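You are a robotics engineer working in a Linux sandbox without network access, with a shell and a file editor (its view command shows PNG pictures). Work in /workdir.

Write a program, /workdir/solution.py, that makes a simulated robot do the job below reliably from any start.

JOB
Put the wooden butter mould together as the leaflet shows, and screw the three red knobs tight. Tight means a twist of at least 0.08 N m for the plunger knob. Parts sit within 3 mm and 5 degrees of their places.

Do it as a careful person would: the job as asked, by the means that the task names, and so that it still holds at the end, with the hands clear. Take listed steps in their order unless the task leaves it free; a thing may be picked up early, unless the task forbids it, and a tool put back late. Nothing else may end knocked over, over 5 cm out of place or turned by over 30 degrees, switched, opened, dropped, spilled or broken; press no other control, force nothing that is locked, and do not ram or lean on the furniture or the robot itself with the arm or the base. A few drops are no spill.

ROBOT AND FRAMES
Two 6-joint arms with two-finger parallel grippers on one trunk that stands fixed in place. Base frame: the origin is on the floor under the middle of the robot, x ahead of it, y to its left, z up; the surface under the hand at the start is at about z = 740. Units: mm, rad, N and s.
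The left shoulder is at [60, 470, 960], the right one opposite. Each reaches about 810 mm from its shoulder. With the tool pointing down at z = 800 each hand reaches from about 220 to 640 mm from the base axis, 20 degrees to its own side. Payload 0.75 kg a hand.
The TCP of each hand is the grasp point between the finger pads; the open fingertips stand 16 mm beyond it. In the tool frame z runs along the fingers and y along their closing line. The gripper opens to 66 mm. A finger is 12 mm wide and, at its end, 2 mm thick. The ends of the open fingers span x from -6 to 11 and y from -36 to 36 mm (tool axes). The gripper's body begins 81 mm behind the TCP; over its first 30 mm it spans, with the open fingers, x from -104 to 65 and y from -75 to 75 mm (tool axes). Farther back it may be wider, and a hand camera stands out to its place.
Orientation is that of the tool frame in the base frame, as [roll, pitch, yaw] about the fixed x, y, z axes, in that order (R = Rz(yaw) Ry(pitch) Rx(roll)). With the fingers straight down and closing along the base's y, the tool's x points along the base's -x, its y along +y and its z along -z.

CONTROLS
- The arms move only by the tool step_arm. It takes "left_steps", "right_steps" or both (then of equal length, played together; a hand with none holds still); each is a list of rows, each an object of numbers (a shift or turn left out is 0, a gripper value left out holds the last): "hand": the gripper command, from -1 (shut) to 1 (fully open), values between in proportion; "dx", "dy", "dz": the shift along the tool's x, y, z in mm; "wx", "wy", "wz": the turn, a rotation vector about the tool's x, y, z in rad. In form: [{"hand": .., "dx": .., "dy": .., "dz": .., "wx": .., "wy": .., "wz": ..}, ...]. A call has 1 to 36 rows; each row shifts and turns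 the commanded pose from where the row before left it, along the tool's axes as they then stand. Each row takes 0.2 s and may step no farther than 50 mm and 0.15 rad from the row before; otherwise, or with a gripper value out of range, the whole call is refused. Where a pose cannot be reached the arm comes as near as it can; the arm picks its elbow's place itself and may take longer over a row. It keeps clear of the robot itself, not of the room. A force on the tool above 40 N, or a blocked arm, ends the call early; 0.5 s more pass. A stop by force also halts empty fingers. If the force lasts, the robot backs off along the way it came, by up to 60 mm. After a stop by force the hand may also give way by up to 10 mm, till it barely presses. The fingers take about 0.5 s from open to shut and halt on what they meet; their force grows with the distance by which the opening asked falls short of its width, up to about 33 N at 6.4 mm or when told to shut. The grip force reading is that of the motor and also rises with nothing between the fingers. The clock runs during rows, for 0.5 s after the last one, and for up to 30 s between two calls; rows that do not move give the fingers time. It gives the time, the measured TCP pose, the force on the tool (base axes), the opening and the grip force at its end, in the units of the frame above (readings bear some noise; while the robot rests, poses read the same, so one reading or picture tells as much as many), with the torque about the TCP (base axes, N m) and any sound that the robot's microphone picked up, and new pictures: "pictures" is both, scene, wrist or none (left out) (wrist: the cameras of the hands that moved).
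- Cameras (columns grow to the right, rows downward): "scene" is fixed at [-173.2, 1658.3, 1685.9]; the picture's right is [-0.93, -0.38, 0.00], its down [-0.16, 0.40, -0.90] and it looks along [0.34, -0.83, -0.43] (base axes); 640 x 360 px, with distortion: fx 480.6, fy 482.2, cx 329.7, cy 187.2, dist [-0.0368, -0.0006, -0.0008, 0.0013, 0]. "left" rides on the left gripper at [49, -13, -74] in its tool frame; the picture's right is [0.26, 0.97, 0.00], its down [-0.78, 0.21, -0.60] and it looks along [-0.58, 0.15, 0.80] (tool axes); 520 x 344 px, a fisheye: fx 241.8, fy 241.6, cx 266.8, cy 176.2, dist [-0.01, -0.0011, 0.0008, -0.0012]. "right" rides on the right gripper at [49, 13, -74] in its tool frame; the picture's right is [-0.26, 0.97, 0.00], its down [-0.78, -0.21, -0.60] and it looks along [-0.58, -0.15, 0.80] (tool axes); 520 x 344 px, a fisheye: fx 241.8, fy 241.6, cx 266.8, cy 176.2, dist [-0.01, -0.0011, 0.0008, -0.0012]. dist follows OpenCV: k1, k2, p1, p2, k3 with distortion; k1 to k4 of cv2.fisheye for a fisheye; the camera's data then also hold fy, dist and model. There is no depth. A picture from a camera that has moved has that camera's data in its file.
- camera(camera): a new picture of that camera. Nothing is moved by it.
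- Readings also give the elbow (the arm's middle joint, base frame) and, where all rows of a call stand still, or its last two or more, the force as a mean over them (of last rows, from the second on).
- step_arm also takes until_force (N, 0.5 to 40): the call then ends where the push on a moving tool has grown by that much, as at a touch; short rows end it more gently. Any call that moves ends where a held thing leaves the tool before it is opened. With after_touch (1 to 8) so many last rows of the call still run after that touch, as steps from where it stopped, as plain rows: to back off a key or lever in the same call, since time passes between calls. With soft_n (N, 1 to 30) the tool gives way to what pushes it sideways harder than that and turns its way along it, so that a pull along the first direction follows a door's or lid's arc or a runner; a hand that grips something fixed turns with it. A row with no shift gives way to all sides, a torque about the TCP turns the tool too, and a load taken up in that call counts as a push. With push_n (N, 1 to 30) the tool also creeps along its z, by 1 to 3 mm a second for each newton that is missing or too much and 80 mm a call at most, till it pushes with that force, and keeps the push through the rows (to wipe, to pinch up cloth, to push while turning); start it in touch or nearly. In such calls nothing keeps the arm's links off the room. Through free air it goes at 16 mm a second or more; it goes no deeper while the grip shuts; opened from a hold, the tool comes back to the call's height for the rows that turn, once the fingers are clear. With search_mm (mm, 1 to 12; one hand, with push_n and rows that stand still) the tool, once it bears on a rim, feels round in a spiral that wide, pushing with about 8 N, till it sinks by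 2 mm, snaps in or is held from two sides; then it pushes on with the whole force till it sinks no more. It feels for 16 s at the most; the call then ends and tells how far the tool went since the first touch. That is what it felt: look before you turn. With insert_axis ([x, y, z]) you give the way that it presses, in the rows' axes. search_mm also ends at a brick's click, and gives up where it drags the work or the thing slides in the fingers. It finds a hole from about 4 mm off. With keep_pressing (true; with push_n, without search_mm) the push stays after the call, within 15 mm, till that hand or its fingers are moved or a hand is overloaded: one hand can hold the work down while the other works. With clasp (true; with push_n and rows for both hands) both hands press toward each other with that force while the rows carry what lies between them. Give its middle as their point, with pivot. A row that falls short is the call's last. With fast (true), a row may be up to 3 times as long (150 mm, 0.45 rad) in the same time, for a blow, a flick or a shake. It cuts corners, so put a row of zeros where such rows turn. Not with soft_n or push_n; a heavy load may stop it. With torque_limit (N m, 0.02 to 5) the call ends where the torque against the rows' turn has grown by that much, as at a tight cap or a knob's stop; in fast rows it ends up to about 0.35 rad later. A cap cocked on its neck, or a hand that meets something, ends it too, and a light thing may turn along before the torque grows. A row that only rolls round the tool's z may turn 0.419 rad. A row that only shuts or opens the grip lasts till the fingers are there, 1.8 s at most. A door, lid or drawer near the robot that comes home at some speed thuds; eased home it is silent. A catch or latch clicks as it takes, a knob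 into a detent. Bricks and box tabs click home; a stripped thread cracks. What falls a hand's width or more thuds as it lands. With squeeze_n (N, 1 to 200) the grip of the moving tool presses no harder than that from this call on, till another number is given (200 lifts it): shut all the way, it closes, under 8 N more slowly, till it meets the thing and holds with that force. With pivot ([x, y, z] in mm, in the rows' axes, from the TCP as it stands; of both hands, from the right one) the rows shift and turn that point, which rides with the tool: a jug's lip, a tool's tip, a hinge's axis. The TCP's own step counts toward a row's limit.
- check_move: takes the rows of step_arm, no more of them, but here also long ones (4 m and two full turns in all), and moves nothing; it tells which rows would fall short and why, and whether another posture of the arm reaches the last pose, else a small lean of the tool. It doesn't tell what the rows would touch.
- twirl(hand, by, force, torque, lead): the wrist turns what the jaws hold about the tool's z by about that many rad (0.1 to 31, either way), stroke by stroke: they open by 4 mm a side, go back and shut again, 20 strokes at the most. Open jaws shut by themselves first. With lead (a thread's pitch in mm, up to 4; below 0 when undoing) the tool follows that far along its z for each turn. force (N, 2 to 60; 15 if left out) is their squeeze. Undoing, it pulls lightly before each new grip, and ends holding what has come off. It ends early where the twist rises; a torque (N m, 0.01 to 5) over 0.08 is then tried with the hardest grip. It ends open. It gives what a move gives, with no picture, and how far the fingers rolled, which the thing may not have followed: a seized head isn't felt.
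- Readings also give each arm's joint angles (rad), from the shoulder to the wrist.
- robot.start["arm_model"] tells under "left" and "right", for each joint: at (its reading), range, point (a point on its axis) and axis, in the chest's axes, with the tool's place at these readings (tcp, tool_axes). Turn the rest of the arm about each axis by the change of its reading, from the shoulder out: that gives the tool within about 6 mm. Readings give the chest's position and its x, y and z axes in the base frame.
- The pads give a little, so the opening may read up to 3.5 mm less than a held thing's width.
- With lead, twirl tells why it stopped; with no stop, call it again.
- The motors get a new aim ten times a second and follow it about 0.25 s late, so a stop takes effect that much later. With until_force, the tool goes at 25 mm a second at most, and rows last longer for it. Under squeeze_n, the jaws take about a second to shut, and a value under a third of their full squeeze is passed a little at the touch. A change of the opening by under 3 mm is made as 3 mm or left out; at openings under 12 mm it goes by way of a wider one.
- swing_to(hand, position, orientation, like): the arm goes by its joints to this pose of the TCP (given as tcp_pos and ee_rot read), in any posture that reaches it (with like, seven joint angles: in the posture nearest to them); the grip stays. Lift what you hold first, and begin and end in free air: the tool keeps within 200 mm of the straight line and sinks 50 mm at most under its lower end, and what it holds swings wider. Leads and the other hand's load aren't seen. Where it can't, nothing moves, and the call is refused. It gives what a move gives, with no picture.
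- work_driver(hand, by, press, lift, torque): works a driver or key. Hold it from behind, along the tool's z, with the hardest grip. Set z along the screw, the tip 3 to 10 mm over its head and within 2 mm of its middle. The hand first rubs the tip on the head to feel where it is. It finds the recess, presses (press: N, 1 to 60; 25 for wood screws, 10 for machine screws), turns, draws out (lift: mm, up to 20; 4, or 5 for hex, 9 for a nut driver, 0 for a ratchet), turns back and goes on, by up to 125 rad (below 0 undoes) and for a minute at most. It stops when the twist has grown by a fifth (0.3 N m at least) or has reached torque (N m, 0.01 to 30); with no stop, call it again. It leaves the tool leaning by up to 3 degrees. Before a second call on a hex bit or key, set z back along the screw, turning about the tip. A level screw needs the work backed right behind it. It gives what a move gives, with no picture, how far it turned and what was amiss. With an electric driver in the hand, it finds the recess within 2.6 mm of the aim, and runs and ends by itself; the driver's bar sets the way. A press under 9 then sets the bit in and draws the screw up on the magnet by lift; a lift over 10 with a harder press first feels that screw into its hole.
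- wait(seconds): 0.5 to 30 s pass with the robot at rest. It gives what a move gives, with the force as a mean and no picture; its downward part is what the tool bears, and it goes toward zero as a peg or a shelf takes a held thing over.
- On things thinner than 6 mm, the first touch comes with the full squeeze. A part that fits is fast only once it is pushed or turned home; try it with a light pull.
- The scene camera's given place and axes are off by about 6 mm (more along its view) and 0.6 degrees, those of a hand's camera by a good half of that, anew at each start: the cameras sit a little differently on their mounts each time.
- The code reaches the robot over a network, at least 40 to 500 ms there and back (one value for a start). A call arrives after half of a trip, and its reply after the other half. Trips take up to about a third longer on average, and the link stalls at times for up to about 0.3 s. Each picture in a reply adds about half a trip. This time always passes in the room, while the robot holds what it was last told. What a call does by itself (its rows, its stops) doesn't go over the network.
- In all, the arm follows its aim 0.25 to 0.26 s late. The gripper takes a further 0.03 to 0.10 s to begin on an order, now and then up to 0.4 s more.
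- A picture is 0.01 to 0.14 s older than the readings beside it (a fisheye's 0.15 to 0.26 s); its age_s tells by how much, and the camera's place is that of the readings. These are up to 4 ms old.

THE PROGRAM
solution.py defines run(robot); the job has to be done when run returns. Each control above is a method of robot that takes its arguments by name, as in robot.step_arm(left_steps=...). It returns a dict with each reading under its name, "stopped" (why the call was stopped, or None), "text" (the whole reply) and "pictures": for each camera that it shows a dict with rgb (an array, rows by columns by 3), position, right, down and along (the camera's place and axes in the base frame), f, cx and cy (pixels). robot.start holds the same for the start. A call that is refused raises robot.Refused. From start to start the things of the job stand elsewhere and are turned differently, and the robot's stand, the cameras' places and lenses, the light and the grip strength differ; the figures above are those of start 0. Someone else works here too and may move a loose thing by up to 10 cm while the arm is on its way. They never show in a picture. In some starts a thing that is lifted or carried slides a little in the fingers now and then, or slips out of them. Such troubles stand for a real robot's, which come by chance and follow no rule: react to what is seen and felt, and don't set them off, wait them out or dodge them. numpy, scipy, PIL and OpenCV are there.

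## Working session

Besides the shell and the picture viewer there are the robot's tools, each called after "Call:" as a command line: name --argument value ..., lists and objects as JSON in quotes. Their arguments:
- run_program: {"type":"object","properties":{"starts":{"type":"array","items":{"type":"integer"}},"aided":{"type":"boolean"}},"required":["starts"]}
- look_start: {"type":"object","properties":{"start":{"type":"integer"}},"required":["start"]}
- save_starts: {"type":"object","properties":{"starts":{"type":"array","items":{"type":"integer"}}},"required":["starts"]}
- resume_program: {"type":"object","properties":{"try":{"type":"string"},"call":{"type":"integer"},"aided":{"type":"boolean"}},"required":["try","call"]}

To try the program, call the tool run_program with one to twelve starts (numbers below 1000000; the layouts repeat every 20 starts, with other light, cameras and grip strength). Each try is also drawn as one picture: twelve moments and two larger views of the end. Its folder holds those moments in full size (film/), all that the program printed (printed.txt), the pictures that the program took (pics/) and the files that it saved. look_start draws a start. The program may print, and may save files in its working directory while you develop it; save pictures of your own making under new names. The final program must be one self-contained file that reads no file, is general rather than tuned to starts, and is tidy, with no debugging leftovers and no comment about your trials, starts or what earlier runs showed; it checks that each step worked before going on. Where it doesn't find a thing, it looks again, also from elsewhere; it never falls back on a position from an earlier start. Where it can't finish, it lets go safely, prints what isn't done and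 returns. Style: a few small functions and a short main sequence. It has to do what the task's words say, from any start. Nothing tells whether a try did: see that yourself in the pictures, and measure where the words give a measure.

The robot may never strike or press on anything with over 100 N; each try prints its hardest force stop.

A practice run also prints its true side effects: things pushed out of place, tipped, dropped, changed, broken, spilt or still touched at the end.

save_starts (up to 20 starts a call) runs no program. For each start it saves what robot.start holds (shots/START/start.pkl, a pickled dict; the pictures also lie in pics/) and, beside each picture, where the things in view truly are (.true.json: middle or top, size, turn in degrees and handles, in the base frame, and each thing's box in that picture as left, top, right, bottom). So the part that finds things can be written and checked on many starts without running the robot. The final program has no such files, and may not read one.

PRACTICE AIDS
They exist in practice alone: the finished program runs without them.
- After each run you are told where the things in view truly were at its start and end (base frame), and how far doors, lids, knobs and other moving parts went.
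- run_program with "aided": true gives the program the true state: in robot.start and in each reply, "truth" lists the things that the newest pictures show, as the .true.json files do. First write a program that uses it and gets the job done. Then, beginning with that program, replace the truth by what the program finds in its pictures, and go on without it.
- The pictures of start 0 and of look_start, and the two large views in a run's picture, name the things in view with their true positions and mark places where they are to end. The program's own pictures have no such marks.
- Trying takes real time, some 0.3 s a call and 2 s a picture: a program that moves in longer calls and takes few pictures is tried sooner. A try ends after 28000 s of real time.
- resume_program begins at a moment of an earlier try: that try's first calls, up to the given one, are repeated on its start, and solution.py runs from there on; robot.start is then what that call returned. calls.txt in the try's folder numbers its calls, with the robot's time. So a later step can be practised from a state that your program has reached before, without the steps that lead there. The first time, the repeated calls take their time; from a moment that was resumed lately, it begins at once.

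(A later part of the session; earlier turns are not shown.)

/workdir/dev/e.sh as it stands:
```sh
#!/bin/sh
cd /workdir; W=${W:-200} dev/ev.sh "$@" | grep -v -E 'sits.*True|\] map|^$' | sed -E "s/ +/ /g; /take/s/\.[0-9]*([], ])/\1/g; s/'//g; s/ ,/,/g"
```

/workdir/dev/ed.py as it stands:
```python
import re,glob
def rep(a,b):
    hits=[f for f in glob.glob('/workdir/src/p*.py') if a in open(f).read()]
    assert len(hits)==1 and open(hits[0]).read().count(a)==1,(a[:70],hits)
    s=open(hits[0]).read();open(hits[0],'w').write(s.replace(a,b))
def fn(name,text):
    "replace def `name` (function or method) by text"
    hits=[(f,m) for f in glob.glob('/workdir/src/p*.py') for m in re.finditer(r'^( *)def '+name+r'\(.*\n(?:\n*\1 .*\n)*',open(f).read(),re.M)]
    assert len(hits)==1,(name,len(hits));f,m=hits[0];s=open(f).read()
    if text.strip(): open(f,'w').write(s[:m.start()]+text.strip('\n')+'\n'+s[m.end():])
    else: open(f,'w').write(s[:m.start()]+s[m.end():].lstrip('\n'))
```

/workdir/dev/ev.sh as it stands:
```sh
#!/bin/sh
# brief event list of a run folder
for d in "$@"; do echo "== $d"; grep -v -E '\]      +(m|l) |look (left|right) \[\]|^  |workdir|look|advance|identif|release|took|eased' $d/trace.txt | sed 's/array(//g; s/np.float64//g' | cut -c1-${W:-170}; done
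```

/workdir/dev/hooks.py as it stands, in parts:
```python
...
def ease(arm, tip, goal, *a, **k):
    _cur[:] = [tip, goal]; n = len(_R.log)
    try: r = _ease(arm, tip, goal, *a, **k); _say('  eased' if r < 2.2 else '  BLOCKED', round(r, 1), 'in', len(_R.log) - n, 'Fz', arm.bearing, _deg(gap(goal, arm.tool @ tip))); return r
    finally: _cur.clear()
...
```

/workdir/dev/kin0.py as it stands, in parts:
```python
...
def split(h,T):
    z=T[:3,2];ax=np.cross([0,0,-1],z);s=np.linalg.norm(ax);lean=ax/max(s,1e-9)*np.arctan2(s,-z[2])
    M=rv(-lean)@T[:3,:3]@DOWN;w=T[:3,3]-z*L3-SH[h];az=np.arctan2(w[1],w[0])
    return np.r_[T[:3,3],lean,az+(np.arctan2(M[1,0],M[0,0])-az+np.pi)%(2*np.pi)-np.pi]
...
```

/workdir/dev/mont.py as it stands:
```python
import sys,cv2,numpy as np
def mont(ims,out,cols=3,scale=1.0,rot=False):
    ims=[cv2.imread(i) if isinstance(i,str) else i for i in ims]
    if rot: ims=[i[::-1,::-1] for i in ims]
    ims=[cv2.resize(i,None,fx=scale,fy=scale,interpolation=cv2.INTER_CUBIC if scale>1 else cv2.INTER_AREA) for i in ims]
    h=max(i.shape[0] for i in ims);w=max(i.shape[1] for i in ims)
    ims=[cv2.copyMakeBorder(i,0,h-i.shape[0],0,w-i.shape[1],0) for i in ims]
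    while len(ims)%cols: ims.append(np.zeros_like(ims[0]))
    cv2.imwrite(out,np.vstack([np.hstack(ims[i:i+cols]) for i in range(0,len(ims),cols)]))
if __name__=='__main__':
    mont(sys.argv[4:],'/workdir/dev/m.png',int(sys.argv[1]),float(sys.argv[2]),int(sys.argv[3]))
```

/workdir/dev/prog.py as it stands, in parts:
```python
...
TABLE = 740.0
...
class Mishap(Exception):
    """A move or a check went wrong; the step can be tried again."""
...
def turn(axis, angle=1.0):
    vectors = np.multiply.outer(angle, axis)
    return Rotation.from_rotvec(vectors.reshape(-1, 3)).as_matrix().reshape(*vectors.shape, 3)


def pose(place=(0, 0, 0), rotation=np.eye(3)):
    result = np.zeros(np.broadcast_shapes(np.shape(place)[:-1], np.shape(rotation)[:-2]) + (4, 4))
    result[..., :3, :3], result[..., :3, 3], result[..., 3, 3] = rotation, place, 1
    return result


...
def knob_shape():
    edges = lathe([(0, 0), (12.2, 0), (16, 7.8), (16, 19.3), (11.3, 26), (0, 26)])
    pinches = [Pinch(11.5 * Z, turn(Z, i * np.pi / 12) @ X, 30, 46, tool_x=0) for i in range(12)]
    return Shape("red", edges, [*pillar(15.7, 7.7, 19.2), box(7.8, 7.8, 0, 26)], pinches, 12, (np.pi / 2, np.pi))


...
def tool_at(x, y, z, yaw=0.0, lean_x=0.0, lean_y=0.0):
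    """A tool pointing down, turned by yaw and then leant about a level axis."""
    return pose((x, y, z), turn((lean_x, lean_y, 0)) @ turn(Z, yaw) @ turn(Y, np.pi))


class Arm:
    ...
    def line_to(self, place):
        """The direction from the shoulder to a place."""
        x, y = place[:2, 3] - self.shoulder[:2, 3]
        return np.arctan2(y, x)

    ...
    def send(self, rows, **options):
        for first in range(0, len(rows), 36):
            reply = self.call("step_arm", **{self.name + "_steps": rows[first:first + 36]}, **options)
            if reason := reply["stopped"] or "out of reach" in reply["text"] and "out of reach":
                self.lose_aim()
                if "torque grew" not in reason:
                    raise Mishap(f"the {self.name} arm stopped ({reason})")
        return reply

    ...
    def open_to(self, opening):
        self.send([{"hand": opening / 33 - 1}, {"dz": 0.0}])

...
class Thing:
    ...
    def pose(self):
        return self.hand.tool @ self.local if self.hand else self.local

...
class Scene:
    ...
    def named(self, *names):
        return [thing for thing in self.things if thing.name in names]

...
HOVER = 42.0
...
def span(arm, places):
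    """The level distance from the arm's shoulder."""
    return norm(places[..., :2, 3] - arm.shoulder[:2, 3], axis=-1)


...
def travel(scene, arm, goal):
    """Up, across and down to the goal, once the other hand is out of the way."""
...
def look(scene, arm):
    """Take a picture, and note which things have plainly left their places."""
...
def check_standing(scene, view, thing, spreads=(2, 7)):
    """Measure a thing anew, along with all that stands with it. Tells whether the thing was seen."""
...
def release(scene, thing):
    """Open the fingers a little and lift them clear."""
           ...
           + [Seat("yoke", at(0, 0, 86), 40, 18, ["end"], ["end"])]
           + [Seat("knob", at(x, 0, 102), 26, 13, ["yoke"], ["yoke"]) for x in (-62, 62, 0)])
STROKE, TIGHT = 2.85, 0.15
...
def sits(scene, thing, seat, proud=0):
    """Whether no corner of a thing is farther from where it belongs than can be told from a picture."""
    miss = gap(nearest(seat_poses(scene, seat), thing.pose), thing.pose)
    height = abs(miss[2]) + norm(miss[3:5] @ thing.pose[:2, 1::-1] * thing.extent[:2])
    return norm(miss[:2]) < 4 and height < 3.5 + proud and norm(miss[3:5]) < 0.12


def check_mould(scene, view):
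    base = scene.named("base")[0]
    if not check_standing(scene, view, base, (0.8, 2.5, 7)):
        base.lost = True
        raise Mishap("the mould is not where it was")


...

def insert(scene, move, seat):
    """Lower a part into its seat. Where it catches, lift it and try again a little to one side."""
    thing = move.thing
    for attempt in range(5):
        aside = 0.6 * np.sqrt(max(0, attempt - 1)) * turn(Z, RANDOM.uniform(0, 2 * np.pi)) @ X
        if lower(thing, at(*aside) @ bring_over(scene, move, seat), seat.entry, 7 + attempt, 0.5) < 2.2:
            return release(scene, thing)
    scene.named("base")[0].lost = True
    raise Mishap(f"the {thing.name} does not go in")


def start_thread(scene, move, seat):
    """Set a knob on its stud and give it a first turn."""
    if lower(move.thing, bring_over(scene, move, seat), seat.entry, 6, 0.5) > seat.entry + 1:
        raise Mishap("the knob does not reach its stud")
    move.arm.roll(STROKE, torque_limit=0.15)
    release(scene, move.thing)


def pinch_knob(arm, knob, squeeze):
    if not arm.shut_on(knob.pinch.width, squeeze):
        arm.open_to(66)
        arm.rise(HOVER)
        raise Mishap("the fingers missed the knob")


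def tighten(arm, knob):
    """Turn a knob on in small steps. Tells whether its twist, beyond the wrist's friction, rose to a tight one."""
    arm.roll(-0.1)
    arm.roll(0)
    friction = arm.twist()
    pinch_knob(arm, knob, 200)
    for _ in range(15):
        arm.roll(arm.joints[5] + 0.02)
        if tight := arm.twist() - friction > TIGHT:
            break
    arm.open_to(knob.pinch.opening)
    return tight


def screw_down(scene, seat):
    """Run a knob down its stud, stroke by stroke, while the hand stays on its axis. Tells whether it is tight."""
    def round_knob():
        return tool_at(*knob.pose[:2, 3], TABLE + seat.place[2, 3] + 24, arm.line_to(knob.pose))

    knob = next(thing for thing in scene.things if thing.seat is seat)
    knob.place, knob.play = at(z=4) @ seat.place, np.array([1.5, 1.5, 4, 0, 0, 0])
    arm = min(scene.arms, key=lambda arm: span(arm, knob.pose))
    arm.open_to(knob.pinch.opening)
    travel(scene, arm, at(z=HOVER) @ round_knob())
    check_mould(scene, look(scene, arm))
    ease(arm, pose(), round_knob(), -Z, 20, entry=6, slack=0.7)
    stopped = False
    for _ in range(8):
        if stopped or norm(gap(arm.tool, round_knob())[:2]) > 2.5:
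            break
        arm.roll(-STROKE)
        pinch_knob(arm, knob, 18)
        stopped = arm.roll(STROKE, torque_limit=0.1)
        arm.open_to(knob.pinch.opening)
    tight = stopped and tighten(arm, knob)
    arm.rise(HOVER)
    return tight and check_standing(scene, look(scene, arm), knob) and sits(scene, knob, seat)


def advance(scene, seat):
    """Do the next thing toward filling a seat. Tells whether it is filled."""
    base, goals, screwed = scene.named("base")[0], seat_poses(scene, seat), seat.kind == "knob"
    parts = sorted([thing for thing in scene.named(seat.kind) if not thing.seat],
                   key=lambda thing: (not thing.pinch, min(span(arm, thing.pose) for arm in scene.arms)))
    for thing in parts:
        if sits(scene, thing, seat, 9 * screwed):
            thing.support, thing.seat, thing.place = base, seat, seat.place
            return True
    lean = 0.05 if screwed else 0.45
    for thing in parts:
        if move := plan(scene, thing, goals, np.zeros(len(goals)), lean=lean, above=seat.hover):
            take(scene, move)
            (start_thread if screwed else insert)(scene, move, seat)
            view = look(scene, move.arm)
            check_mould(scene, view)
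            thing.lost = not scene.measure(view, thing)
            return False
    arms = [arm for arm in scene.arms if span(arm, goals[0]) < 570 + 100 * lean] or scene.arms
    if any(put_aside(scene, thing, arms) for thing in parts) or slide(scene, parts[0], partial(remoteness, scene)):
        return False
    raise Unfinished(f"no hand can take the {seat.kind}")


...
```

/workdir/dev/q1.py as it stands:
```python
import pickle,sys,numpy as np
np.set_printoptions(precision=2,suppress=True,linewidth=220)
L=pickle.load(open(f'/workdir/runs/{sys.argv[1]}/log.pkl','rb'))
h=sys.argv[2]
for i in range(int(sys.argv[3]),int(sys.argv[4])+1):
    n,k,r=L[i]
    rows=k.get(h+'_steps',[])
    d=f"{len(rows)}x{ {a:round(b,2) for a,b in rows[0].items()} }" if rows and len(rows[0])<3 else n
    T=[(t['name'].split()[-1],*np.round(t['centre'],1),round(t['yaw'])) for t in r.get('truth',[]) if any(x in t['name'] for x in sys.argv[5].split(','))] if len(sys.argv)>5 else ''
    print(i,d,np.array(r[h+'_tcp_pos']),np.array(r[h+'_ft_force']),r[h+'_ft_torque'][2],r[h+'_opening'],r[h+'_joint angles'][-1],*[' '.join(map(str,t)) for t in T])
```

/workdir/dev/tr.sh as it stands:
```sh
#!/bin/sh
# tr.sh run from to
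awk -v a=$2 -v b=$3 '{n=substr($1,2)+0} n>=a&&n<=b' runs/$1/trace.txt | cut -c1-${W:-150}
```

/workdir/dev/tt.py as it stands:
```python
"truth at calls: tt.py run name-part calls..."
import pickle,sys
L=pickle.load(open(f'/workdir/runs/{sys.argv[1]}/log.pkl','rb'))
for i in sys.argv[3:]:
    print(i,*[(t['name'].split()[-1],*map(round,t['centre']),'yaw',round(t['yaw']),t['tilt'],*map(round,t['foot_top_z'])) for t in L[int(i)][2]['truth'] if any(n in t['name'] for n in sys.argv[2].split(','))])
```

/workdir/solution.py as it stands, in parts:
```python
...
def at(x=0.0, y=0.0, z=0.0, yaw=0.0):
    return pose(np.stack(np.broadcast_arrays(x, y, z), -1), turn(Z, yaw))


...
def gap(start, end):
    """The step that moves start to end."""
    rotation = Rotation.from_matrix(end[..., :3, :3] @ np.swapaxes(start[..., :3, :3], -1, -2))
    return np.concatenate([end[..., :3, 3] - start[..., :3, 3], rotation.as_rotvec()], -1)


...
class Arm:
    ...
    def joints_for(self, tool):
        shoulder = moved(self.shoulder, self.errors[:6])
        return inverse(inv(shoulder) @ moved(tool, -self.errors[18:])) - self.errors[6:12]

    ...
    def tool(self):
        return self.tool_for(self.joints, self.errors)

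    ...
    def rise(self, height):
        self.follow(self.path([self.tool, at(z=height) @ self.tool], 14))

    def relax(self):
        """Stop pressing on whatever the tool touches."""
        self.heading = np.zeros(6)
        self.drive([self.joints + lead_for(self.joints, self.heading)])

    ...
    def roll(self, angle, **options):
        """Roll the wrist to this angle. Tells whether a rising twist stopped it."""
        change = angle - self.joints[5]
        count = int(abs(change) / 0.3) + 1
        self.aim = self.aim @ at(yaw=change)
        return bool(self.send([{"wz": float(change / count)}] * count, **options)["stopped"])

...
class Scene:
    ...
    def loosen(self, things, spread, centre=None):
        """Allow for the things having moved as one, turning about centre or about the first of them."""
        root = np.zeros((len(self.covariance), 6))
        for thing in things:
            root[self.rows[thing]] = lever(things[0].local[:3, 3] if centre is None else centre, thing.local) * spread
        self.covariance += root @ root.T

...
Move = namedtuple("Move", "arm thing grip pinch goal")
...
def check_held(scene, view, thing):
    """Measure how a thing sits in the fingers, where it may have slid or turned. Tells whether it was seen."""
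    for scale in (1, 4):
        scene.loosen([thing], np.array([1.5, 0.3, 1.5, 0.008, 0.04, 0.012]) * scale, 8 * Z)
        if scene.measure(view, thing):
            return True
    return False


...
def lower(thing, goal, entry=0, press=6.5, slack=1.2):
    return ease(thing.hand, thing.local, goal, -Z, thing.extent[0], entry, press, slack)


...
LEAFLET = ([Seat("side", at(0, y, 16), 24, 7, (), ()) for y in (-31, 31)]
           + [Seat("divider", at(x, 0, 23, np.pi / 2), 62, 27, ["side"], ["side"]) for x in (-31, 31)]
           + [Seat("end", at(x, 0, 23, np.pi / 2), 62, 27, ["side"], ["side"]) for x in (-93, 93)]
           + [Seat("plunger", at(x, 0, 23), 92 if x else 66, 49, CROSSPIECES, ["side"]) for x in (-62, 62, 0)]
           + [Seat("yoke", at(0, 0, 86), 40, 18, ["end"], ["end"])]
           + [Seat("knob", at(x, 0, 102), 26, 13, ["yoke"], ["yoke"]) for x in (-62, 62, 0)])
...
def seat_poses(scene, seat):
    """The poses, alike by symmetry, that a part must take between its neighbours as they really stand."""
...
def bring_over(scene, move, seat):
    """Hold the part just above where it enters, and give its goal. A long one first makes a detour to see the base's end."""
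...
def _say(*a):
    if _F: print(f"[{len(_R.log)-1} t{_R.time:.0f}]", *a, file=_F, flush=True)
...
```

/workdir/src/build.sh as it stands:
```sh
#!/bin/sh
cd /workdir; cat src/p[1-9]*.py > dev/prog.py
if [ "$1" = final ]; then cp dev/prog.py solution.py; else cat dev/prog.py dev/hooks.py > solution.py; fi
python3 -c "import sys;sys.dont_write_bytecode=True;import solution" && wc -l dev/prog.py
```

```bash
cd /workdir; W=150 dev/tr.sh 024_start27 722 748 | grep -v -E 'X |m (side|div|end|plun)' | sed -E 's/ +/ /g; s/,//g'; python3 dev/q1.py 024_start27 right 762 772 knob | sed -E 's/step_arm//; s/\.0//g; s/knob 663[^k]*//; s/knob 277.*//' | cut -c1-260
```

```text
[722 t926] look right []
[722 t926] m knob True [0.69 0.97 5.31] [ 1.28 0.6 -1.14 -1.74 2.64 -0.08]
[722 t926] m base True [0.68 0.82 1.02] [-0.45 -0. 0. 0. 0. 0.08]
[722 t926] m yoke True [0.59 0.99 0.81] [-0.09 -0.69 0. -0. -0. 0.1 ]
[723 t929] l [-3.22 0.23 13.62 0.65 -0.93 0.23] Fz 3.0 lead [ -4. -12. -4. 9. 4. -5.]
[724 t929] l [-0.35 -0.98 12.53 0.7 -0.7 0.09] Fz 0.8 lead [ -3. -11. -4. 5. -1. -5.]
[725 t930] l [-0.68 -1.74 7.98 0.29 -0.51 0.2 ] Fz -0.6 lead [ -3. -15. -4. 5. -7. -3.]
[726 t931] l [ 0.57 0.97 8.32 0.92 -0.8 0.18] Fz -1.2 lead [ -2. -16. 1. 5. -7. -3.]
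[727 t932] l [ 0.57 0.97 8.32 0.92 -0.8 0.18] Fz 0.1 lead [ -2. -16. 2. 5. -3. -3.]
[728 t933] l [ 0.39 0.58 8.32 0.81 -0.75 0.18] Fz -0.7 lead [ -2. -16. 3. 5. -1. -3.]
[729 t933] l [ 0.39 0.58 8.32 0.81 -0.75 0.18] Fz 0.5 lead [ -2. -16. 3. 5. 1. -3.]
[730 t934] l [-0.14 -0.6 6.23 0.55 -0.63 0.18] Fz 1.9 lead [ -2. -16. -3. 5. 5. -3.]
[731 t935] l [-0.14 -0.6 6.23 0.55 -0.63 0.18] Fz 0.9 lead [ -1. -16. -3. 5. 3. -2.]
[732 t936] l [-0.14 -0.6 6.23 0.55 -0.63 0.18] Fz 0.7 lead [ -1. -15. -3. 5. -0. -2.]
[733 t936] l [-0.23 -0.8 5.1 0.45 -0.59 0.18] Fz -0.1 lead [ -0. -14. -3. 5. -4. -2.]
[734 t937] l [-0.05 -0.4 5.09 0.55 -0.63 0.17] Fz 1.2 lead [ -0. -10. -3. 5. -8. -2.]
[735 t938] l [ 0.23 0.19 5.09 0.71 -0.71 0.16] Fz 6.2 lead [ 0. -7. -3. 5. -8. -2.]
[735 t938] BLOCKED 5.1 in 13 Fz 6.2 [ 0.23 0.19 5.09 0.71 -0.71 0.16]
[738 t944] l [-0.12 -0.31 2.66 -0.12 0.06 -0.41] Fz 6.9 lead [ 3. -3. 5. -2. -1. 3.]
[738 t944] BLOCKED 2.7 in 1 Fz 6.9 [-0.12 -0.31 2.66 -0.12 0.06 -0.41]
[743 t952] look right []
[743 t952] m knob True [0.69 0.97 2.23] [ 0.78 0.23 -0.84 -0.93 0.78 0.21]
[743 t952] m base True [0.67 0.81 2.83] [-1.11 0.12 0. 0. -0. 0.19]
[743 t952] m yoke True [0.64 0.99 0.26] [ 0.23 -0.09 0. -0. 0. -0.1 ]
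[744 t954] l [ 1.68 -2.87 15.67 -1.01 -1.08 -0.39] Fz 3.3 lead [ 6. -2. -4. 3. 3. 7.]
[745 t955] l [-1.19 -2.72 7.74 -1.61 -0.69 -0.51] Fz -1.5 lead [ 7. -13. -4. 1. -5. 5.]
[746 t956] l [-1.66 0.33 7.65 -0.98 -0.98 -0.39] Fz 0.6 lead [ 4. -12. -4. 1. -6. 5.]
[747 t957] l [-1.65 0.35 6.81 -1.03 -0.95 -0.39] Fz -0.6 lead [ 1. -14. -3. 1. -8. 2.]
[748 t958] l [-0.48 2.91 6.45 -0.36 -1.26 -0.44] Fz 11.3 lead [ -2. -13. -4. 1. 5. -1.]
[748 t958] BLOCKED 6.4 in 5 Fz 11.3 [-0.48 2.91 6.45 -0.36 -1.26 -0.44]
762 18x{'wz': 0.29} [288.5  48.7 877.1] [0.7 2.5 1.9] 02 29 2.843 knob 284 51 870 106 
763  [289.4  48.8 870.8] [-3.1 -5.7  1.8] 02 29.2 2.847 knob 285 51 864 106 
764  [289.8  49.7 870.5] [-1.5 -3.7  0.1] 02 29.2 2.847 knob 285 52 864 106 
765 19x{'wz': -0.3} [282.4  52.3 871.8] [3.6 9.1 3.6] 02 0 0.852 knob 306 54 866 71 knob 294 -72 860 60
766  [282.1  54.1 909. ] [ 0.9 -0.5 -4.1] -02 0 0.859 knob 283 51 863 69 
767 swing_to [282.4  54.9 911.5] [-2.2 -6.4 -4. ] -03 0 0.859 knob 283 51 863 69 
768  [291.1  44.6 896.2] [ 4.3  5.8 11.2] -03 0 -2.452 knob 285 54 864 -144 
769  [291.   45.4 895.5] [ 6.9 11.4  7.5] 0 0 -2.454 knob 285 54 863 -139 
770 1x{'dz': 0} [291.   45.6 895.6] [ 6.9 11.3  7.8] 0 0 -2.454 knob 285 54 863 -138 
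771  [290.9  45.6 895.5] [ -7.  -16.8   9.2] 01 0 -2.456 knob 285 55 863 -138 
772 1x{'dz': 0} [291.   45.7 895.4] [ -6.  -16.2   9.5] -03 0 -2.456 knob 285 55 863 -138 
```

```bash
cd /workdir; for r in runs/012_* runs/015_* runs/016_* runs/020_* runs/021_*; do echo $r; awk '/\] take \(/{k=$4} /took/{t=1} t&&/ m /{print $4,$5,substr($0,index($0,"] [")+2); t=0}' $r/trace.txt | python3 -c "
import sys
o=[]
for l in sys.stdin:
    try:
        a=l.split()[:2];v=[float(x) for x in l[l.rindex('[')+1:l.rindex(']')].split()];o.append(f'{a[0][:2]}{\"\" if a[1]==\"True\" else \"!\"}({v[0]:.1f} {v[2]:.1f} {v[4]:.0f})')
    except Exception as e: pass
print(*o)"; done
```

```text
runs/012_start0
ba(1.9 0.0 -0) si(-0.3 -0.7 -1) si(0.1 -0.9 -0) di(0.4 0.6 -0) di(0.4 0.7 -0) en(-0.4 -0.8 -0) en(-0.3 -0.4 -1) pl(-0.1 -0.7 1) pl(0.6 -0.2 1) pl(1.0 -0.4 1) pl(0.4 -1.6 1) pl(0.5 -0.5 1) pl(0.7 -1.3 0) pl(1.0 -0.3 1) pl(1.2 -1.0 1) pl(0.9 -0.9 1) pl(0.1 -0.9 1) pl(0.9 -0.6 0) pl(0.5 -0.4 0) pl(0.1 0.1 1) pl(-0.3 -0.5 -1) pl(0.3 0.7 1) pl(0.1 0.2 1) kn(-0.5 1.0 -1) yo(0.8 0.0 -0)
runs/012_start13
ba(0.1 0.0 0) si(0.4 -1.3 0) si(-0.2 -1.5 -0) di(-0.5 -0.6 -1) di(-0.2 0.4 -1) en(-1.0 -0.3 -1) en(-0.9 0.1 -1) pl(1.1 -1.0 1)
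runs/012_start4
ba(3.2 0.0 -0) si(-0.2 -0.9 -1) si(-0.2 -1.2 -0) di(-0.8 0.3 -1) di(-0.7 0.2 -1) en(-0.6 0.1 -0) en(-0.1 4.3 -0) pl(-0.1 0.1 -0) pl(1.2 -1.0 0) pl(0.2 -0.9 0)
runs/012_start7
ba(0.2 0.0 -0) si(0.1 -0.7 -0)
runs/015_start0

runs/015_start13

runs/015_start4

runs/015_start7

runs/016_start4
ba(3.2 -0.0 -0) si(-0.2 0.0 -1) si!(0.0 0.0 0)
runs/016_start7
ba(-0.2 0.0 0) si(0.6 -0.7 0) si(0.3 2.4 0) di(0.3 0.3 -0) di(0.1 0.6 -0) en(-1.1 -2.6 0) en(-0.5 -0.5 -0) pl(0.3 -1.8 1) pl(1.6 -0.8 1) pl(0.5 -0.6 0) pl(0.3 0.9 1) yo(-0.4 0.0 -0) yo(-1.8 -2.2 -1) kn(0.9 -0.9 1)
runs/020_start27
ba(0.1 0.0 0) si(0.5 0.8 1) si(-0.8 -0.3 -1) si(-0.3 -0.9 -1) si(-0.7 -0.3 -1) si(-0.3 6.2 -2) si(-0.5 -1.0 -1) si(0.5 -0.2 1) si(-0.2 -0.3 -2) si(-0.1 -0.3 -0) si(0.2 -1.2 -1) si(-1.6 -1.4 -2) si(-1.2 -1.6 -0)
runs/020_start904
ba(1.8 0.0 0) si(0.5 0.1 0) si(5.6 -0.3 1)
runs/021_start27
ba(-0.1 0.0 0) si(-0.8 0.3 -2) si(0.9 0.1 1) di(-0.9 0.4 -0) di!(0.0 0.0 0) en(-0.5 -0.5 -0) en(-0.6 -0.8 -0) pl(0.1 0.2 1) pl(-0.5 -0.4 1) pl(1.5 -0.3 0) pl(-1.5 -1.9 -1) yo(0.2 -0.8 -0) kn(1.5 -1.0 2) kn(1.1 -1.2 2) kn(1.2 -0.4 3) kn(0.2 -0.7 1) kn(-1.5 -0.9 -0) kn(-0.4 -2.6 -3)
runs/021_start904
ba(-1.0 0.0 0) si(8.5 -0.0 0) si(0.1 -0.3 0)
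runs/021_start913
ba(-0.3 0.0 0) si(-12.8 -1.0 -1) si(-0.5 0.1 -0) si(-1.8 -0.1 -2) si(-1.3 0.6 -1) si(-2.1 1.7 -1) si(-0.5 -1.5 -0) di(-5.2 0.4 -0) di(0.1 -0.6 -0) di(-8.5 0.8 -0) di(0.8 -0.7 0) en(1.1 2.3 -0) en(0.4 -0.3 -0) en!(0.0 0.0 0) en(-0.4 -1.7 -0) pl(3.1 0.3 0) pl(-0.3 -1.1 0) pl(6.4 0.1 0) pl(5.3 0.2 4)
```

```bash
cd /workdir/src; PYTHONPATH=../dev python3 - <<'EOF'
from ed import *
rep('''    for scale in (1, 4):
        scene.loosen([thing], np.array([1.5, 0.3, 1.5, 0.008, 0.04, 0.012]) * scale, 8 * Z)
''','''    for spread in ([thing.extent[0] / 60, 0.1, 1.2, 0.004, 0.025, 0.008], [6, 1.2, 6, 0.03, 0.16, 0.05]):
        scene.loosen([thing], np.array(spread), 8 * Z)
''')
EOF
cd ..; cat > dev/x1.py <<'EOF'

def _tr(tag, arm):
    r = _R.last
    T = [t for t in r['truth'] if ('knob' in t['name'] or 'plunger' in t['name']) and abs(t['centre'][1] - 50) < 20 or 'yoke' in t['name']]
    _say('X', tag, round(arm.tool[2, 3], 1), r[arm.name + '_ft_force'][2], r[arm.name + '_ft_torque'][2], arm.opening, *[(*map(round, t['centre']), t['tilt'], round(t['yaw'])) for t in T])
    return [t for t in T if 'knob' in t['name']][0]['centre'][2]
def free_hands(scene):
    knob = next(t for t in scene.things if t.hand); arm = knob.hand; seat = LEAFLET[0]
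    goals = seat_poses(scene, seat)
    move = Move(arm, knob, inv(knob.local), knob.pinch, goals[abs(arm.joints_for(goals @ inv(knob.local))[:, 5] + 0).argmin()])
    n = 0
    for k in range(12):
        try:
            goal = bring_over(scene, move, seat); _tr('over', arm)
            s = lower(knob, at(z=5) @ goal, seat.entry - 5, 5.5, 0.5) + 5
            if _tr(f'touch {s:.1f} {gap(goal, knob.pose)[:2]} {knob.local[:3, 3]}', arm) < 864.5:
                n += 1
                arm.relax(); _tr('relaxed', arm)
                if n > 2: arm.roll(arm.joints[5] - 0.9, torque_limit=0.06); _tr('back', arm)
                if n > 4: break
                arm.rise(5); _tr('rose', arm)
        except Mishap as m: _say('MISHAP', m); break
    raise SystemError
EOF
src/build.sh; cat dev/x1.py >> solution.py
```

```text
1534 dev/prog.py
```

Call:
resume_program --try "021_start27" --call 720 --aided true

```text
start 27: the program ran to its end; ended at 993 s after 73 calls; force stops 0; side effects: mould knob2 is still touched; picture: runs/025_start27/film.png
truly, at the start (base frame, mm): mould base middle [396.0, 61.0, 751.0], turned -91.0 degrees; mould side middle [413.0, 386.0, 776.0], turned -89.0 degrees; mould side middle [455.0, 387.0, 776.0], turned -89.0 degrees; mould divider middle [428.0, -168.0, 772.0], turned -101.0 degrees; mould divider middle [472.0, -176.0, 772.0], turned -101.0 degrees; mould end middle [515.0, -184.0, 788.0], turned -101.0 degrees; mould end middle [558.0, -192.0, 788.0], turned -101.0 degrees; butter plunger middle [733.0, 487.0, 785.0], turned 16.0 degrees; butter plunger middle [533.0, 354.0, 785.0], turned -90.0 degrees; butter plunger middle [607.0, 423.0, 785.0], turned -44.0 degrees; mould yoke middle [564.0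, 178.0, 746.0], turned -79.0 degrees; plunger knob middle [663.0, -277.0, 753.0], turned -9.0 degrees; plunger knob middle [532.0, -302.0, 753.0], turned -96.0 degrees; plunger knob middle [367.0, -211.0, 753.0], turned 3.0 degrees; short draining rack middle [493.0, -180.0, 750.0], turned -101.0 degrees; long draining rack middle [434.0, 386.0, 750.0], turned -89.0 degrees
truly, at the end (base frame, mm): mould base middle [280.0, -12.0, 751.0], turned -93.0 degrees; mould side middle [312.0, -13.0, 784.0], turned -93.0 degrees; mould side middle [249.0, -10.0, 784.0], turned -93.0 degrees; mould divider middle [279.0, -43.0, 787.0], turned 177.0 degrees; mould divider middle [282.0, 19.0, 788.0], turned 178.0 degrees; mould end middle [276.0, -104.0, 804.0], turned -2.0 degrees; mould end middle [285.0, 82.0, 804.0], turned -3.0 degrees; butter plunger middle [281.0, -11.0, 808.0], turned -2.0 degrees; butter plunger middle [277.0, -73.0, 808.0], turned -5.0 degrees; butter plunger middle [284.0, 52.0, 809.0], turned -94.0 degrees; mould yoke middle [281.0, -10.0, 832.0], turned -93.0 degrees; plunger knob middle [663.0, -277.0, 753.0], turned -9.0 degrees; plunger knob middle [285.0, 54.0, 864.0], turned -107.0 degrees; plunger knob middle [278.0, -72.0, 856.0], turned 57.0 degrees; long draining rack middle [432.0, 386.0, 750.0], turned -89.0 degrees; short draining rack middle [492.0, -182.0, 750.0], turned -101.0 degrees
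```

```bash
cd /workdir; W=220 dev/tr.sh 025_start27 720 1000 | grep -E 'X |MISHAP|TEXT|Error|File' | sed -E 's/ +/ /g; s/,//g'; tail -3 runs/025_start27/trace.txt
```

```text
[722 t922] X over 883.0 -0.2 0.03 30.9 (282 49 808 0 -92) (280 -13 832 0 -93) (284 48 877 1 -117)
[726 t927] X touch 10.1 [0.17 0.81] [ 1.03 -0.1 19.46] 871.6 6.1 0.01 30.9 (283 49 808 0 -92) (280 -13 832 0 -93) (284 51 865 0 -117)
[728 t928] X over 881.0 0.2 0.0 30.9 (283 49 808 0 -92) (280 -13 832 0 -93) (283 49 874 1 -117)
[732 t933] X touch 10.2 [0.57 1.43] [ 1.15 0.08 19.26] 871.4 10.6 0.02 31.1 (283 49 808 0 -92) (280 -13 832 0 -93) (284 51 865 2 -117)
[734 t935] X over 878.8 -1.5 -0.03 30.2 (283 49 818 2 -90) (280 -13 832 0 -93) (282 47 873 2 -109)
[739 t941] X touch 7.3 [-0.38 1.76] [ 1.08 0.06 19.55] 868.9 5.9 -0.03 30.0 (283 50 808 0 -90) (280 -13 832 0 -93) (283 50 863 0 -108)
[740 t942] X relaxed 871.3 -2.4 -0.01 30.0 (283 49 810 0 -90) (280 -13 832 0 -93) (283 50 865 0 -108)
[741 t942] X rose 876.0 -4.1 0.0 30.0 (283 49 814 0 -90) (280 -13 832 0 -93) (283 50 870 0 -108)
[743 t944] X over 881.6 -2.9 -0.07 29.6 (283 49 821 1 -89) (280 -13 832 0 -93) (282 48 876 1 -107)
[756 t956] X touch 7.8 [1.05 0.83] [ 1.29 0.12 18.9 ] 868.7 7.5 -0.18 29.6 (284 50 808 1 -89) (281 -13 832 0 -93) (285 50 863 1 -107)
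[757 t957] X relaxed 868.7 -2.5 -0.12 29.6 (284 49 808 1 -89) (281 -13 832 0 -93) (284 49 863 1 -107)
[758 t958] X rose 873.5 -5.6 -0.11 29.6 (284 49 812 1 -89) (281 -13 832 0 -93) (284 49 867 1 -107)
[760 t960] X over 880.7 -1.8 -0.03 29.6 (283 50 808 0 -91) (281 -13 832 0 -93) (284 47 875 1 -107)
[762 t962] X touch 9.9 [-0.1 -2.06] [ 1.21 0.21 18.38] 870.2 7.0 0.03 29.4 (283 50 808 1 -91) (281 -12 832 0 -93) (284 47 865 1 -106)
[764 t964] X over 880.7 -5.1 0.01 29.4 (283 50 808 0 -91) (281 -12 832 0 -93) (284 48 876 1 -105)
[770 t971] X touch 8.3 [0.31 2.47] [ 1.51 0.27 18.15] 868.5 9.3 -0.04 29.2 (284 50 808 1 -91) (281 -12 832 0 -93) (284 51 863 1 -104)
[771 t971] X relaxed 867.9 7.3 -0.02 29.2 (284 51 808 1 -91) (281 -12 832 0 -93) (284 51 863 1 -104)
[772 t972] TEXT step_arm stopped in row 2 (right hand): the torque grew by the amount asked; the commanded pose is now the measured one ['stopped in row 2 (right hand): the torque grew by the amount asked; the command
[772 t972] X back 867.9 4.0 0.03 29.4 (284 51 808 2 -89) (281 -11 832 0 -93) (284 52 863 2 -105)
[773 t973] X rose 878.9 -5.7 -0.01 29.4 (284 51 819 2 -90) (281 -11 832 0 -93) (285 53 874 2 -105)
[776 t976] X over 879.0 -2.0 -0.03 29.2 (284 49 820 1 -91) (281 -12 832 0 -93) (283 49 875 1 -104)
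[782 t982] X touch 8.0 [-0.18 2.15] [ 1.65 0.37 16.73] 866.7 12.8 -0.11 29.2 (284 50 808 2 -91) (281 -11 832 0 -93) (285 53 864 2 -104)
[783 t983] X relaxed 866.7 -0.6 -0.02 29.2 (284 50 808 2 -91) (281 -11 832 0 -93) (284 52 864 2 -104)
[784 t984] TEXT step_arm stopped in row 2 (right hand): the torque grew by the amount asked; the commanded pose is now the measured one ['stopped in row 2 (right hand): the torque grew by the amount asked; the command
[784 t984] X back 866.7 4.2 0.04 29.6 (284 51 809 2 -90) (281 -10 832 0 -93) (284 54 864 3 -107)
[785 t985] X rose 878.6 -5.4 0.0 29.4 (284 52 821 3 -90) (281 -10 832 0 -93) (285 55 876 3 -107)
[788 t987] X over 877.9 0.0 0.0 29.4 (285 50 820 1 -93) (281 -11 832 0 -93) (284 51 875 1 -107)
[791 t991] X touch 8.4 [-0.04 1.64] [ 0.99 0.33 14.96] 865.4 13.5 -0.11 29.2 (285 51 808 3 -93) (281 -11 832 0 -93) (286 53 864 3 -106)
[792 t992] X relaxed 865.7 -2.2 -0.03 29.2 (285 50 809 2 -92) (281 -11 832 0 -93) (285 53 864 3 -106)
[793 t993] TEXT step_arm stopped in row 3 (right hand): the torque grew by the amount asked; the commanded pose is now the measured one ['stopped in row 3 (right hand): the torque grew by the amount asked; the command
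[793 t993] X back 865.3 2.0 0.04 29.8 (284 52 809 3 -94) (281 -10 832 0 -93) (285 54 864 3 -107)
SystemError

[793 t993] cpu 11.997235719999999
```

```bash
cd /workdir/src; PYTHONPATH=../dev python3 - <<'EOF'
from ed import *
fn('start_thread','')
fn('insert','''def goes_home(part, goal, seat, attempt):
    return lower(part, goal, seat.entry, min(7 + attempt, 11), 0.5) < 2.2


def takes_thread(knob, goal, seat, attempt):
    """Whether a knob sinks onto its stud and resists a light turn back. If so, it gets its first turn."""
    arm = knob.hand
    if lower(knob, goal, seat.entry, 5.5, 0.5) > 9.4 + 0.25 * attempt:
        return False
    arm.relax()
    if caught := arm.roll(arm.joints[5] - 0.9, torque_limit=0.07):
        arm.roll(STROKE, torque_limit=0.15)
    return caught


def insert(scene, move, seat):
    """Lower a part into its seat. Where it catches, lift it and try again a little to one side."""
    thing, enters = move.thing, takes_thread if seat.kind == "knob" else goes_home
    for attempt in range(10 if seat.kind == "knob" else 5):
        aside = 0.6 * np.sqrt(max(0, attempt - 1)) * turn(Z, 2.4 * attempt) @ X
        if enters(thing, at(*aside) @ bring_over(scene, move, seat), seat, attempt):
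            return release(scene, thing)
    scene.named("base")[0].lost = True
    raise Mishap(f"the {thing.name} does not go in")
''')
rep("(start_thread if screwed else insert)(scene, move, seat)","insert(scene, move, seat)")
rep('26, 13, ["yoke"]','26, 14, ["yoke"]')
fn('screw_down','''def screw_down(scene, seat):
    """Run a knob down its stud, stroke by stroke, while the hand stays on its axis. Tells whether it is tight."""
    def round_knob():
        return tool_at(*knob.pose[:2, 3], TABLE + seat.place[2, 3] + 22, arm.line_to(knob.pose))

    knob, tight = next(thing for thing in scene.things if thing.seat is seat), False
    knob.place, knob.play = at(z=4) @ seat.place, np.array([1.5, 1.5, 4, 0, 0, 0])
    arm = min(scene.arms, key=lambda arm: span(arm, knob.pose))
    arm.open_to(knob.pinch.opening)
    travel(scene, arm, at(z=HOVER) @ round_knob())
    check_mould(scene, look(scene, arm))
    ease(arm, pose(), round_knob(), -Z, 20, entry=6, slack=0.7)
    for _ in range(8):
        if norm(gap(arm.tool, round_knob())[:3] * (1, 1, 0.4)) > 3:
            break
        if stroke(arm, knob):
            tight = tighten(arm, knob)
            break
    arm.rise(HOVER)
    return tight and check_standing(scene, look(scene, arm), knob) and sits(scene, knob, seat)
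''')
rep('''def tighten(arm, knob):''','''def stroke(arm, knob):
    """Turn a knob through the wrist's whole range with a light grip. Tells whether it came to its stop."""
    arm.roll(-STROKE)
    pinch_knob(arm, knob, 18)
    stopped = arm.roll(STROKE, torque_limit=0.1)
    arm.open_to(knob.pinch.opening)
    return stopped


def tighten(arm, knob):''')
rep("30, 46, tool_x=0","29.5, 43, tool_x=0")
EOF
./build.sh; cd ..; dev/e.sh runs/021_start913 | cut -c1-170 | head -90
```

```text
1547 dev/prog.py
== runs/021_start913
[36 t77] take (base, left, [411, 65, 740 ]), tilt, 0, goal, [267, -18, 740 ]))
[72 t133] locate base
[82 t157] located base [263.63 -6.62 740. -0. 0. -91.51]
[82 t157] take (side, left, [484, 366, 748 ]), tilt, 0, goal, [232, -5, 756 ]))
[102 t186] PRINT Trying again: FORCED DROP 58.
[105 t190] locate side
[115 t207] located side [485.18 364.98 749.73 13.63 -14.81 -93.11]
[115 t207] take (side, left, [485, 364, 749]), tilt, 18, goal, [232, -5, 756 ]))
[152 t263] sits side False [0.17 1.2 2.06 0.55 0.92 0.17] [ 1.2 -0.2 2.06 0.91 -0.58 0.17]
[152 t263] take (side, right, [232, -6, 758]), tilt, 1, goal, [231, -5, 756 ]))
[190 t310] take (side, left, [526, 362, 748 ]), tilt, 0, goal, [293, -6, 756 ]))
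[209 t336] PRINT Trying again: FORCED DROP 81.
[212 t340] locate side
[224 t358] located side [525.17 362.76 748.86 0.55 0.74 86.17]
[224 t358] take (side, left, [525, 362, 748]), tilt, 1, goal, [294, -6, 756 ]))
[251 t403] BLOCKED 9.3 in 4 Fz 10.2 [ 0.88 -0.1 9.3 0.17 0.05 0.31]
[262 t416] BLOCKED 10.2 in 4 Fz 12.1 [ 0.39 -1.31 10.21 -0.2 0.11 0.16]
[276 t432] BLOCKED 7.8 in 7 Fz 11.3 [ 0.86 -0.64 7.84 -0.69 -0.22 0.24]
[305 t461] BLOCKED 5.0 in 22 Fz 13.1 [-0.93 2.02 4.95 0.49 0.33 -0.04]
[321 t478] BLOCKED 6.2 in 9 Fz 11.6 [ 0.38 0.35 6.2 0.23 -0.33 0.28]
[321 t478] PRINT Trying again: the side does not go in.
[330 t489] BLOCKED 2.8 in 5 Fz 8.4 [ 0.72 -0.42 2.84 -0.97 -0.78 -0.21]
[334 t494] locate base
[344 t518] located base [259.64 -5.68 740. 0. -0. -92.18]
[344 t518] take (side, left, [410, 58, 740 ]), tilt, 0, goal, [290, -6, 756 ]))
[383 t569] take (divider, right, [ 375, -181, 748 ]), tilt, 0, goal, [261, 24, 763 ]))
[403 t596] TEXT step_arm None [heard: thud]
[404 t598] PRINT Trying again: FORCED DROP 97.
[407 t602] locate divider
[418 t628] located divider [ 375.46 -180.63 745.93 0.07 0.43 -91.42]
[418 t628] take (divider, right, [ 375, -180, 745]), tilt, 0, goal, [261, 24, 763 ]))
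[455 t683] take (divider, right, [ 419, -182, 748 ]), tilt, 0, goal, [258, -37, 763 ]))
[474 t707] PRINT Trying again: FORCED DROP 86.
[477 t711] locate divider
[488 t737] located divider [ 418.12 -181.21 746.35 -0.07 0.16 -91.92]
[488 t737] take (divider, right, [ 418, -181, 746]), tilt, 0, goal, [258, -37, 763 ]))
[528 t797] take (end, right, [ 462, -184, 748 ]), tilt, 10, goal, [262, 88, 763 ]))
[551 t822] PRINT Trying again: FORCED DROP 56.
[554 t826] locate end
[564 t844] located end [ 459.21 -186.45 746.23 -0.09 0.25 88.21]
[564 t844] take (end, right, [ 459, -186, 746]), tilt, 10, goal, [262, 88, 763 ]))
[605 t900] take (end, right, [ 505, -185, 748 ]), tilt, 0, goal, [256, -99, 763 ]))
[623 t922] PRINT Trying again: FORCED DROP 88.
[626 t926] locate end
[637 t950] located end [ 500.35 -186.18 749.07 -13.9 14.41 -91.4 ]
[637 t950] take (end, right, [ 500, -186, 749]), tilt, 5, goal, [256, -99, 763 ]))
[677 t1007] take (plunger, left, [388, 430, 740 ]), tilt, 0, goal, [261, 55, 763 ]))
[697 t1034] PRINT Trying again: FORCED DROP 89.
[700 t1038] locate plunger
[711 t1059] located plunger [388.98 425.36 740.57 0.03 0.12 -78.48]
[711 t1059] take (plunger, left, [388, 425, 740]), tilt, 0, goal, [261, 55, 763 ]))
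[733 t1101] BLOCKED 79.8 in 3 Fz 8.9 [ 1. -2.58 79.75 -0.56 -0.05 -0.01]
[756 t1123] take (plunger, left, [629, 314, 740 ]), tilt, 5, goal, [257, -67, 763 ]))
[774 t1147] TEXT step_arm None [heard: thud]
[775 t1148] PRINT Trying again: FORCED DROP 87.
[778 t1152] locate plunger
[789 t1174] located plunger [619.59 309.18 740.15 -0.05 0.11 86.34]
[789 t1174] take (plunger, left, [619, 309, 740]), tilt, 5, goal, [257, -67, 763 ]))
[812 t1214] BLOCKED 78.7 in 4 Fz 12.3 [ 1.82 -1.34 78.68 2.3 1.19 -0.22]
[838 t1238] PRINT Stopped, as no hand can take the plunger Not done: fit the next plunger, fit the next yoke, fit the next knob, tighten it, fit the next knob, tighten it
[839 t1246] END
[839 t1246] cpu 148.124921431
```

```bash
cd /workdir; python3 dev/tt.py 021_start913 side,base 138 146 147 148 149 150 152 247 251 258 262 269 276 283 305 312 321 | tr -d "',"; dev/tr.sh 021_start913 240 283 | grep -v -E ' l \[' | sed -E 's/ +/ /g; s/,//g'; dev/tr.sh 021_start913 144 152 | sed -E 's/ +/ /g; s/,//g'
```

```text
138 (base 267 -7 751 yaw 89 0 740 763) (side 236 -5 802 yaw -91 1 773 832) (side 529 362 776 yaw -94 0 748 804)
146 (base 267 -7 751 yaw 89 0 740 763) (side 236 -7 785 yaw -91 0 757 813) (side 529 362 776 yaw -94 0 748 804)
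147 (base 267 -7 751 yaw 89 0 740 763) (side 236 -7 784 yaw -91 0 756 812) (side 529 362 776 yaw -94 0 748 804)
148 (base 267 -7 751 yaw 89 0 740 763) (side 237 -8 784 yaw -91 0 756 812) (side 529 362 776 yaw -94 0 748 804)
149 (base 267 -7 751 yaw 89 0 740 763) (side 237 -8 784 yaw -91 0 756 812) (side 529 362 776 yaw -94 0 748 804)
150 (base 267 -7 751 yaw 89 0 740 763) (side 237 -8 784 yaw -91 0 756 812) (side 529 362 776 yaw -94 0 748 804)
152 (base 267 -7 751 yaw 89 0 740 763) (side 237 -8 784 yaw -91 0 756 812) (side 529 362 776 yaw -94 0 748 804)
247 (base 267 -7 751 yaw 89 0 740 763) (side 237 -6 784 yaw -91 0 756 812) (side 296 -9 798 yaw -93 3 765 830)
251 (base 267 -7 751 yaw 89 0 740 763) (side 237 -6 784 yaw -91 0 756 812) (side 299 -10 788 yaw -92 2 756 819)
258 (base 267 -7 751 yaw 89 0 740 763) (side 237 -6 784 yaw -91 0 756 812) (side 296 -11 797 yaw -93 2 765 829)
262 (base 267 -7 751 yaw 89 0 740 763) (side 237 -6 784 yaw -91 0 756 812) (side 299 -12 788 yaw -92 2 756 819)
269 (base 267 -7 751 yaw 89 0 740 763) (side 237 -6 784 yaw -91 0 756 812) (side 295 -11 798 yaw -92 3 766 829)
276 (base 267 -7 751 yaw 89 0 740 763) (side 237 -6 784 yaw -91 0 756 812) (side 298 -11 788 yaw -92 2 756 819)
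283 (base 267 -7 751 yaw 89 0 740 763) (side 237 -6 784 yaw -91 0 756 812) (side 296 -9 799 yaw -92 2 769 830)
305 (base 264 -7 751 yaw 88 0 740 763) (side 234 -6 784 yaw -92 0 756 812) (side 296 -7 784 yaw -92 2 756 812)
312 (base 264 -7 751 yaw 88 0 740 763) (side 234 -5 784 yaw -92 0 756 812) (side 296 -9 800 yaw -92 2 770 829)
321 (base 264 -7 751 yaw 88 0 740 763) (side 234 -6 784 yaw -92 0 756 812) (side 295 -9 787 yaw -92 2 756 818)
[240 t387] took 11.2 [-0.27 -0. -0.21 -0. -0.44 0. ]
[243 t393] look left []
[243 t393] m side True [0.64 0.99 6.16] [-2.12 0.54 1.72 -1.66 -1.49 -0.53]
[243 t393] m base True [0.65 0.98 3.57] [-0.36 -0.91 0. -0. -0. -0.2 ]
[243 t393] m side True [0.64 0.98 0.84] [ 0.49 0.63 0. 0. -0. 0.09]
[247 t399] look left []
[247 t399] m side True [0.65 0.98 0.5 ] [ 0.4 0.05 -0.72 -0.2 0.52 -0.17]
[247 t399] m base True [0.69 0.98 3.18] [-0. -0.13 0. 0. -0. 0.22]
[247 t399] m side True [0.69 0.98 0.34] [ 0.38 0.33 0. -0. 0. -0. ]
[251 t403] BLOCKED 9.3 in 4 Fz 10.2 [ 0.88 -0.1 9.3 0.17 0.05 0.31]
[254 t407] look left []
[254 t407] m side True [0.64 0.96 1.63] [ 1.49 -0.42 0.38 0.39 0.43 -0. ]
[254 t407] m base True [0.62 0.98 2.79] [-0.63 -0.68 -0. -0. -0. -0.31]
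[254 t407] m side True [0.6 0.94 2.5 ] [ 0.13 0.51 -0. 0. 0. 0.02]
[258 t413] look left []
[258 t413] m side True [0.64 0.99 0.63] [ 0.52 0.28 -0.36 -0.26 0.42 -0.25]
[258 t413] m base True [0.69 0.97 5.31] [ 0.33 1.26 0. 0. -0. 0.38]
[258 t413] m side True [0.69 0.98 0.86] [ 0.6 0.52 0. 0. -0. -0.07]
[262 t416] BLOCKED 10.2 in 4 Fz 12.1 [ 0.39 -1.31 10.21 -0.2 0.11 0.16]
[265 t421] look left []
[265 t421] m side True [0.62 0.99 0.34] [ 0.32 -0.14 0.56 0.16 0.58 0.03]
[265 t421] m base True [0.61 0.98 2.71] [ 0.03 -1.12 -0. 0. -0. -0.32]
[265 t421] m side True [0.63 0.98 3.21] [-0. 0.35 0. -0. 0. 0.11]
[269 t426] look left []
[269 t426] m side True [0.66 0.98 2.17] [-0.99 0.15 1.6 0.19 -0.84 0.17]
[269 t426] m base True [0.67 0.98 1.03] [-0.19 0.54 0. 0. 0. 0.21]
[269 t426] m side True [0.68 0.98 0.52] [0.45 0.3 0. 0. 0. 0.02]
[276 t432] BLOCKED 7.8 in 7 Fz 11.3 [ 0.86 -0.64 7.84 -0.69 -0.22 0.24]
[279 t437] look left []
[279 t437] m side True [0.66 0.99 0.17] [ 0.19 -0.17 -0.21 0.13 0.31 0.04]
[279 t437] m base True [0.57 0.99 1.62] [-0.12 -0.07 0. 0. -0. -0.1 ]
[279 t437] m side True [0.63 0.94 2.55] [-0.41 0.24 0. 0. -0. -0.1 ]
[283 t442] look left []
[283 t442] m side True [0.66 0.99 0.72] [ 0.47 0.3 -0.63 -0.38 0.4 -0.12]
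[283 t442] m base True [0.7 0.98 0.92] [-0.25 0.23 0. -0. -0. 0.16]
[283 t442] m side True [0.69 0.98 0.33] [ 0.43 0.11 0. 0. -0. -0.06]
[144 t254] l [-0.2 0.55 6.59 0.03 -0.33 -0.26] Fz 2.4 lead [ 1. -9. -2. -2. -3. -2.]
[145 t255] l [-0.31 0.83 4.56 0.14 -0.29 -0.38] Fz 1.1 lead [ 1. -13. -2. -2. -4. -4.]
[146 t256] l [-0.37 0.93 3.03 0.19 -0.28 0.02] Fz 1.5 lead [ 2. -12. -2. -2. -9. -4.]
[147 t257] l [-0.44 1.09 1.27 0.29 -0.24 0.02] Fz 2.8 lead [ 2. -12. -1. -2. -15. -4.]
[148 t258] l [-0.29 -0.69 1.24 -0.12 -0.27 0.01] Fz 10.7 lead [ 2. -10. -1. -0. -14. -5.]
[148 t258] eased 1.2 in 9 Fz 10.7 [-0.29 -0.69 1.24 -0.12 -0.27 0.01]
[148 t258] release side
[152 t263] look left ['side']
[152 t263] m base True [0.7 0.99 3.7 ] [-1. 0.49 0. -0. 0. -0.15]
[152 t263] m side True [0.7 0.99 1.95] [ 0.12 0.25 0.82 1.03 -0.3 0.01]
[152 t263] advance side
[152 t263] sits side False [0.17 1.2 2.06 0.55 0.92 0.17] [ 1.2 -0.2 2.06 0.91 -0.58 0.17]
[152 t263] take ('side' 'right' array([232.96 -6.13 758.06]) 'tilt' 1 'goal' array([231.77 -5.92 756. ]))
```

```bash
cd /workdir; python3 dev/mont.py 2 0.85 0 runs/021_start913/ov_0228.jpg runs/021_start913/ov_0243.jpg runs/021_start913/ov_0247.jpg runs/021_start913/ov_0152.jpg; ls runs/021_start913/ov_02[23]*
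```

```text
runs/021_start913/ov_0221.jpg
runs/021_start913/ov_0224.jpg
runs/021_start913/ov_0228.jpg
```

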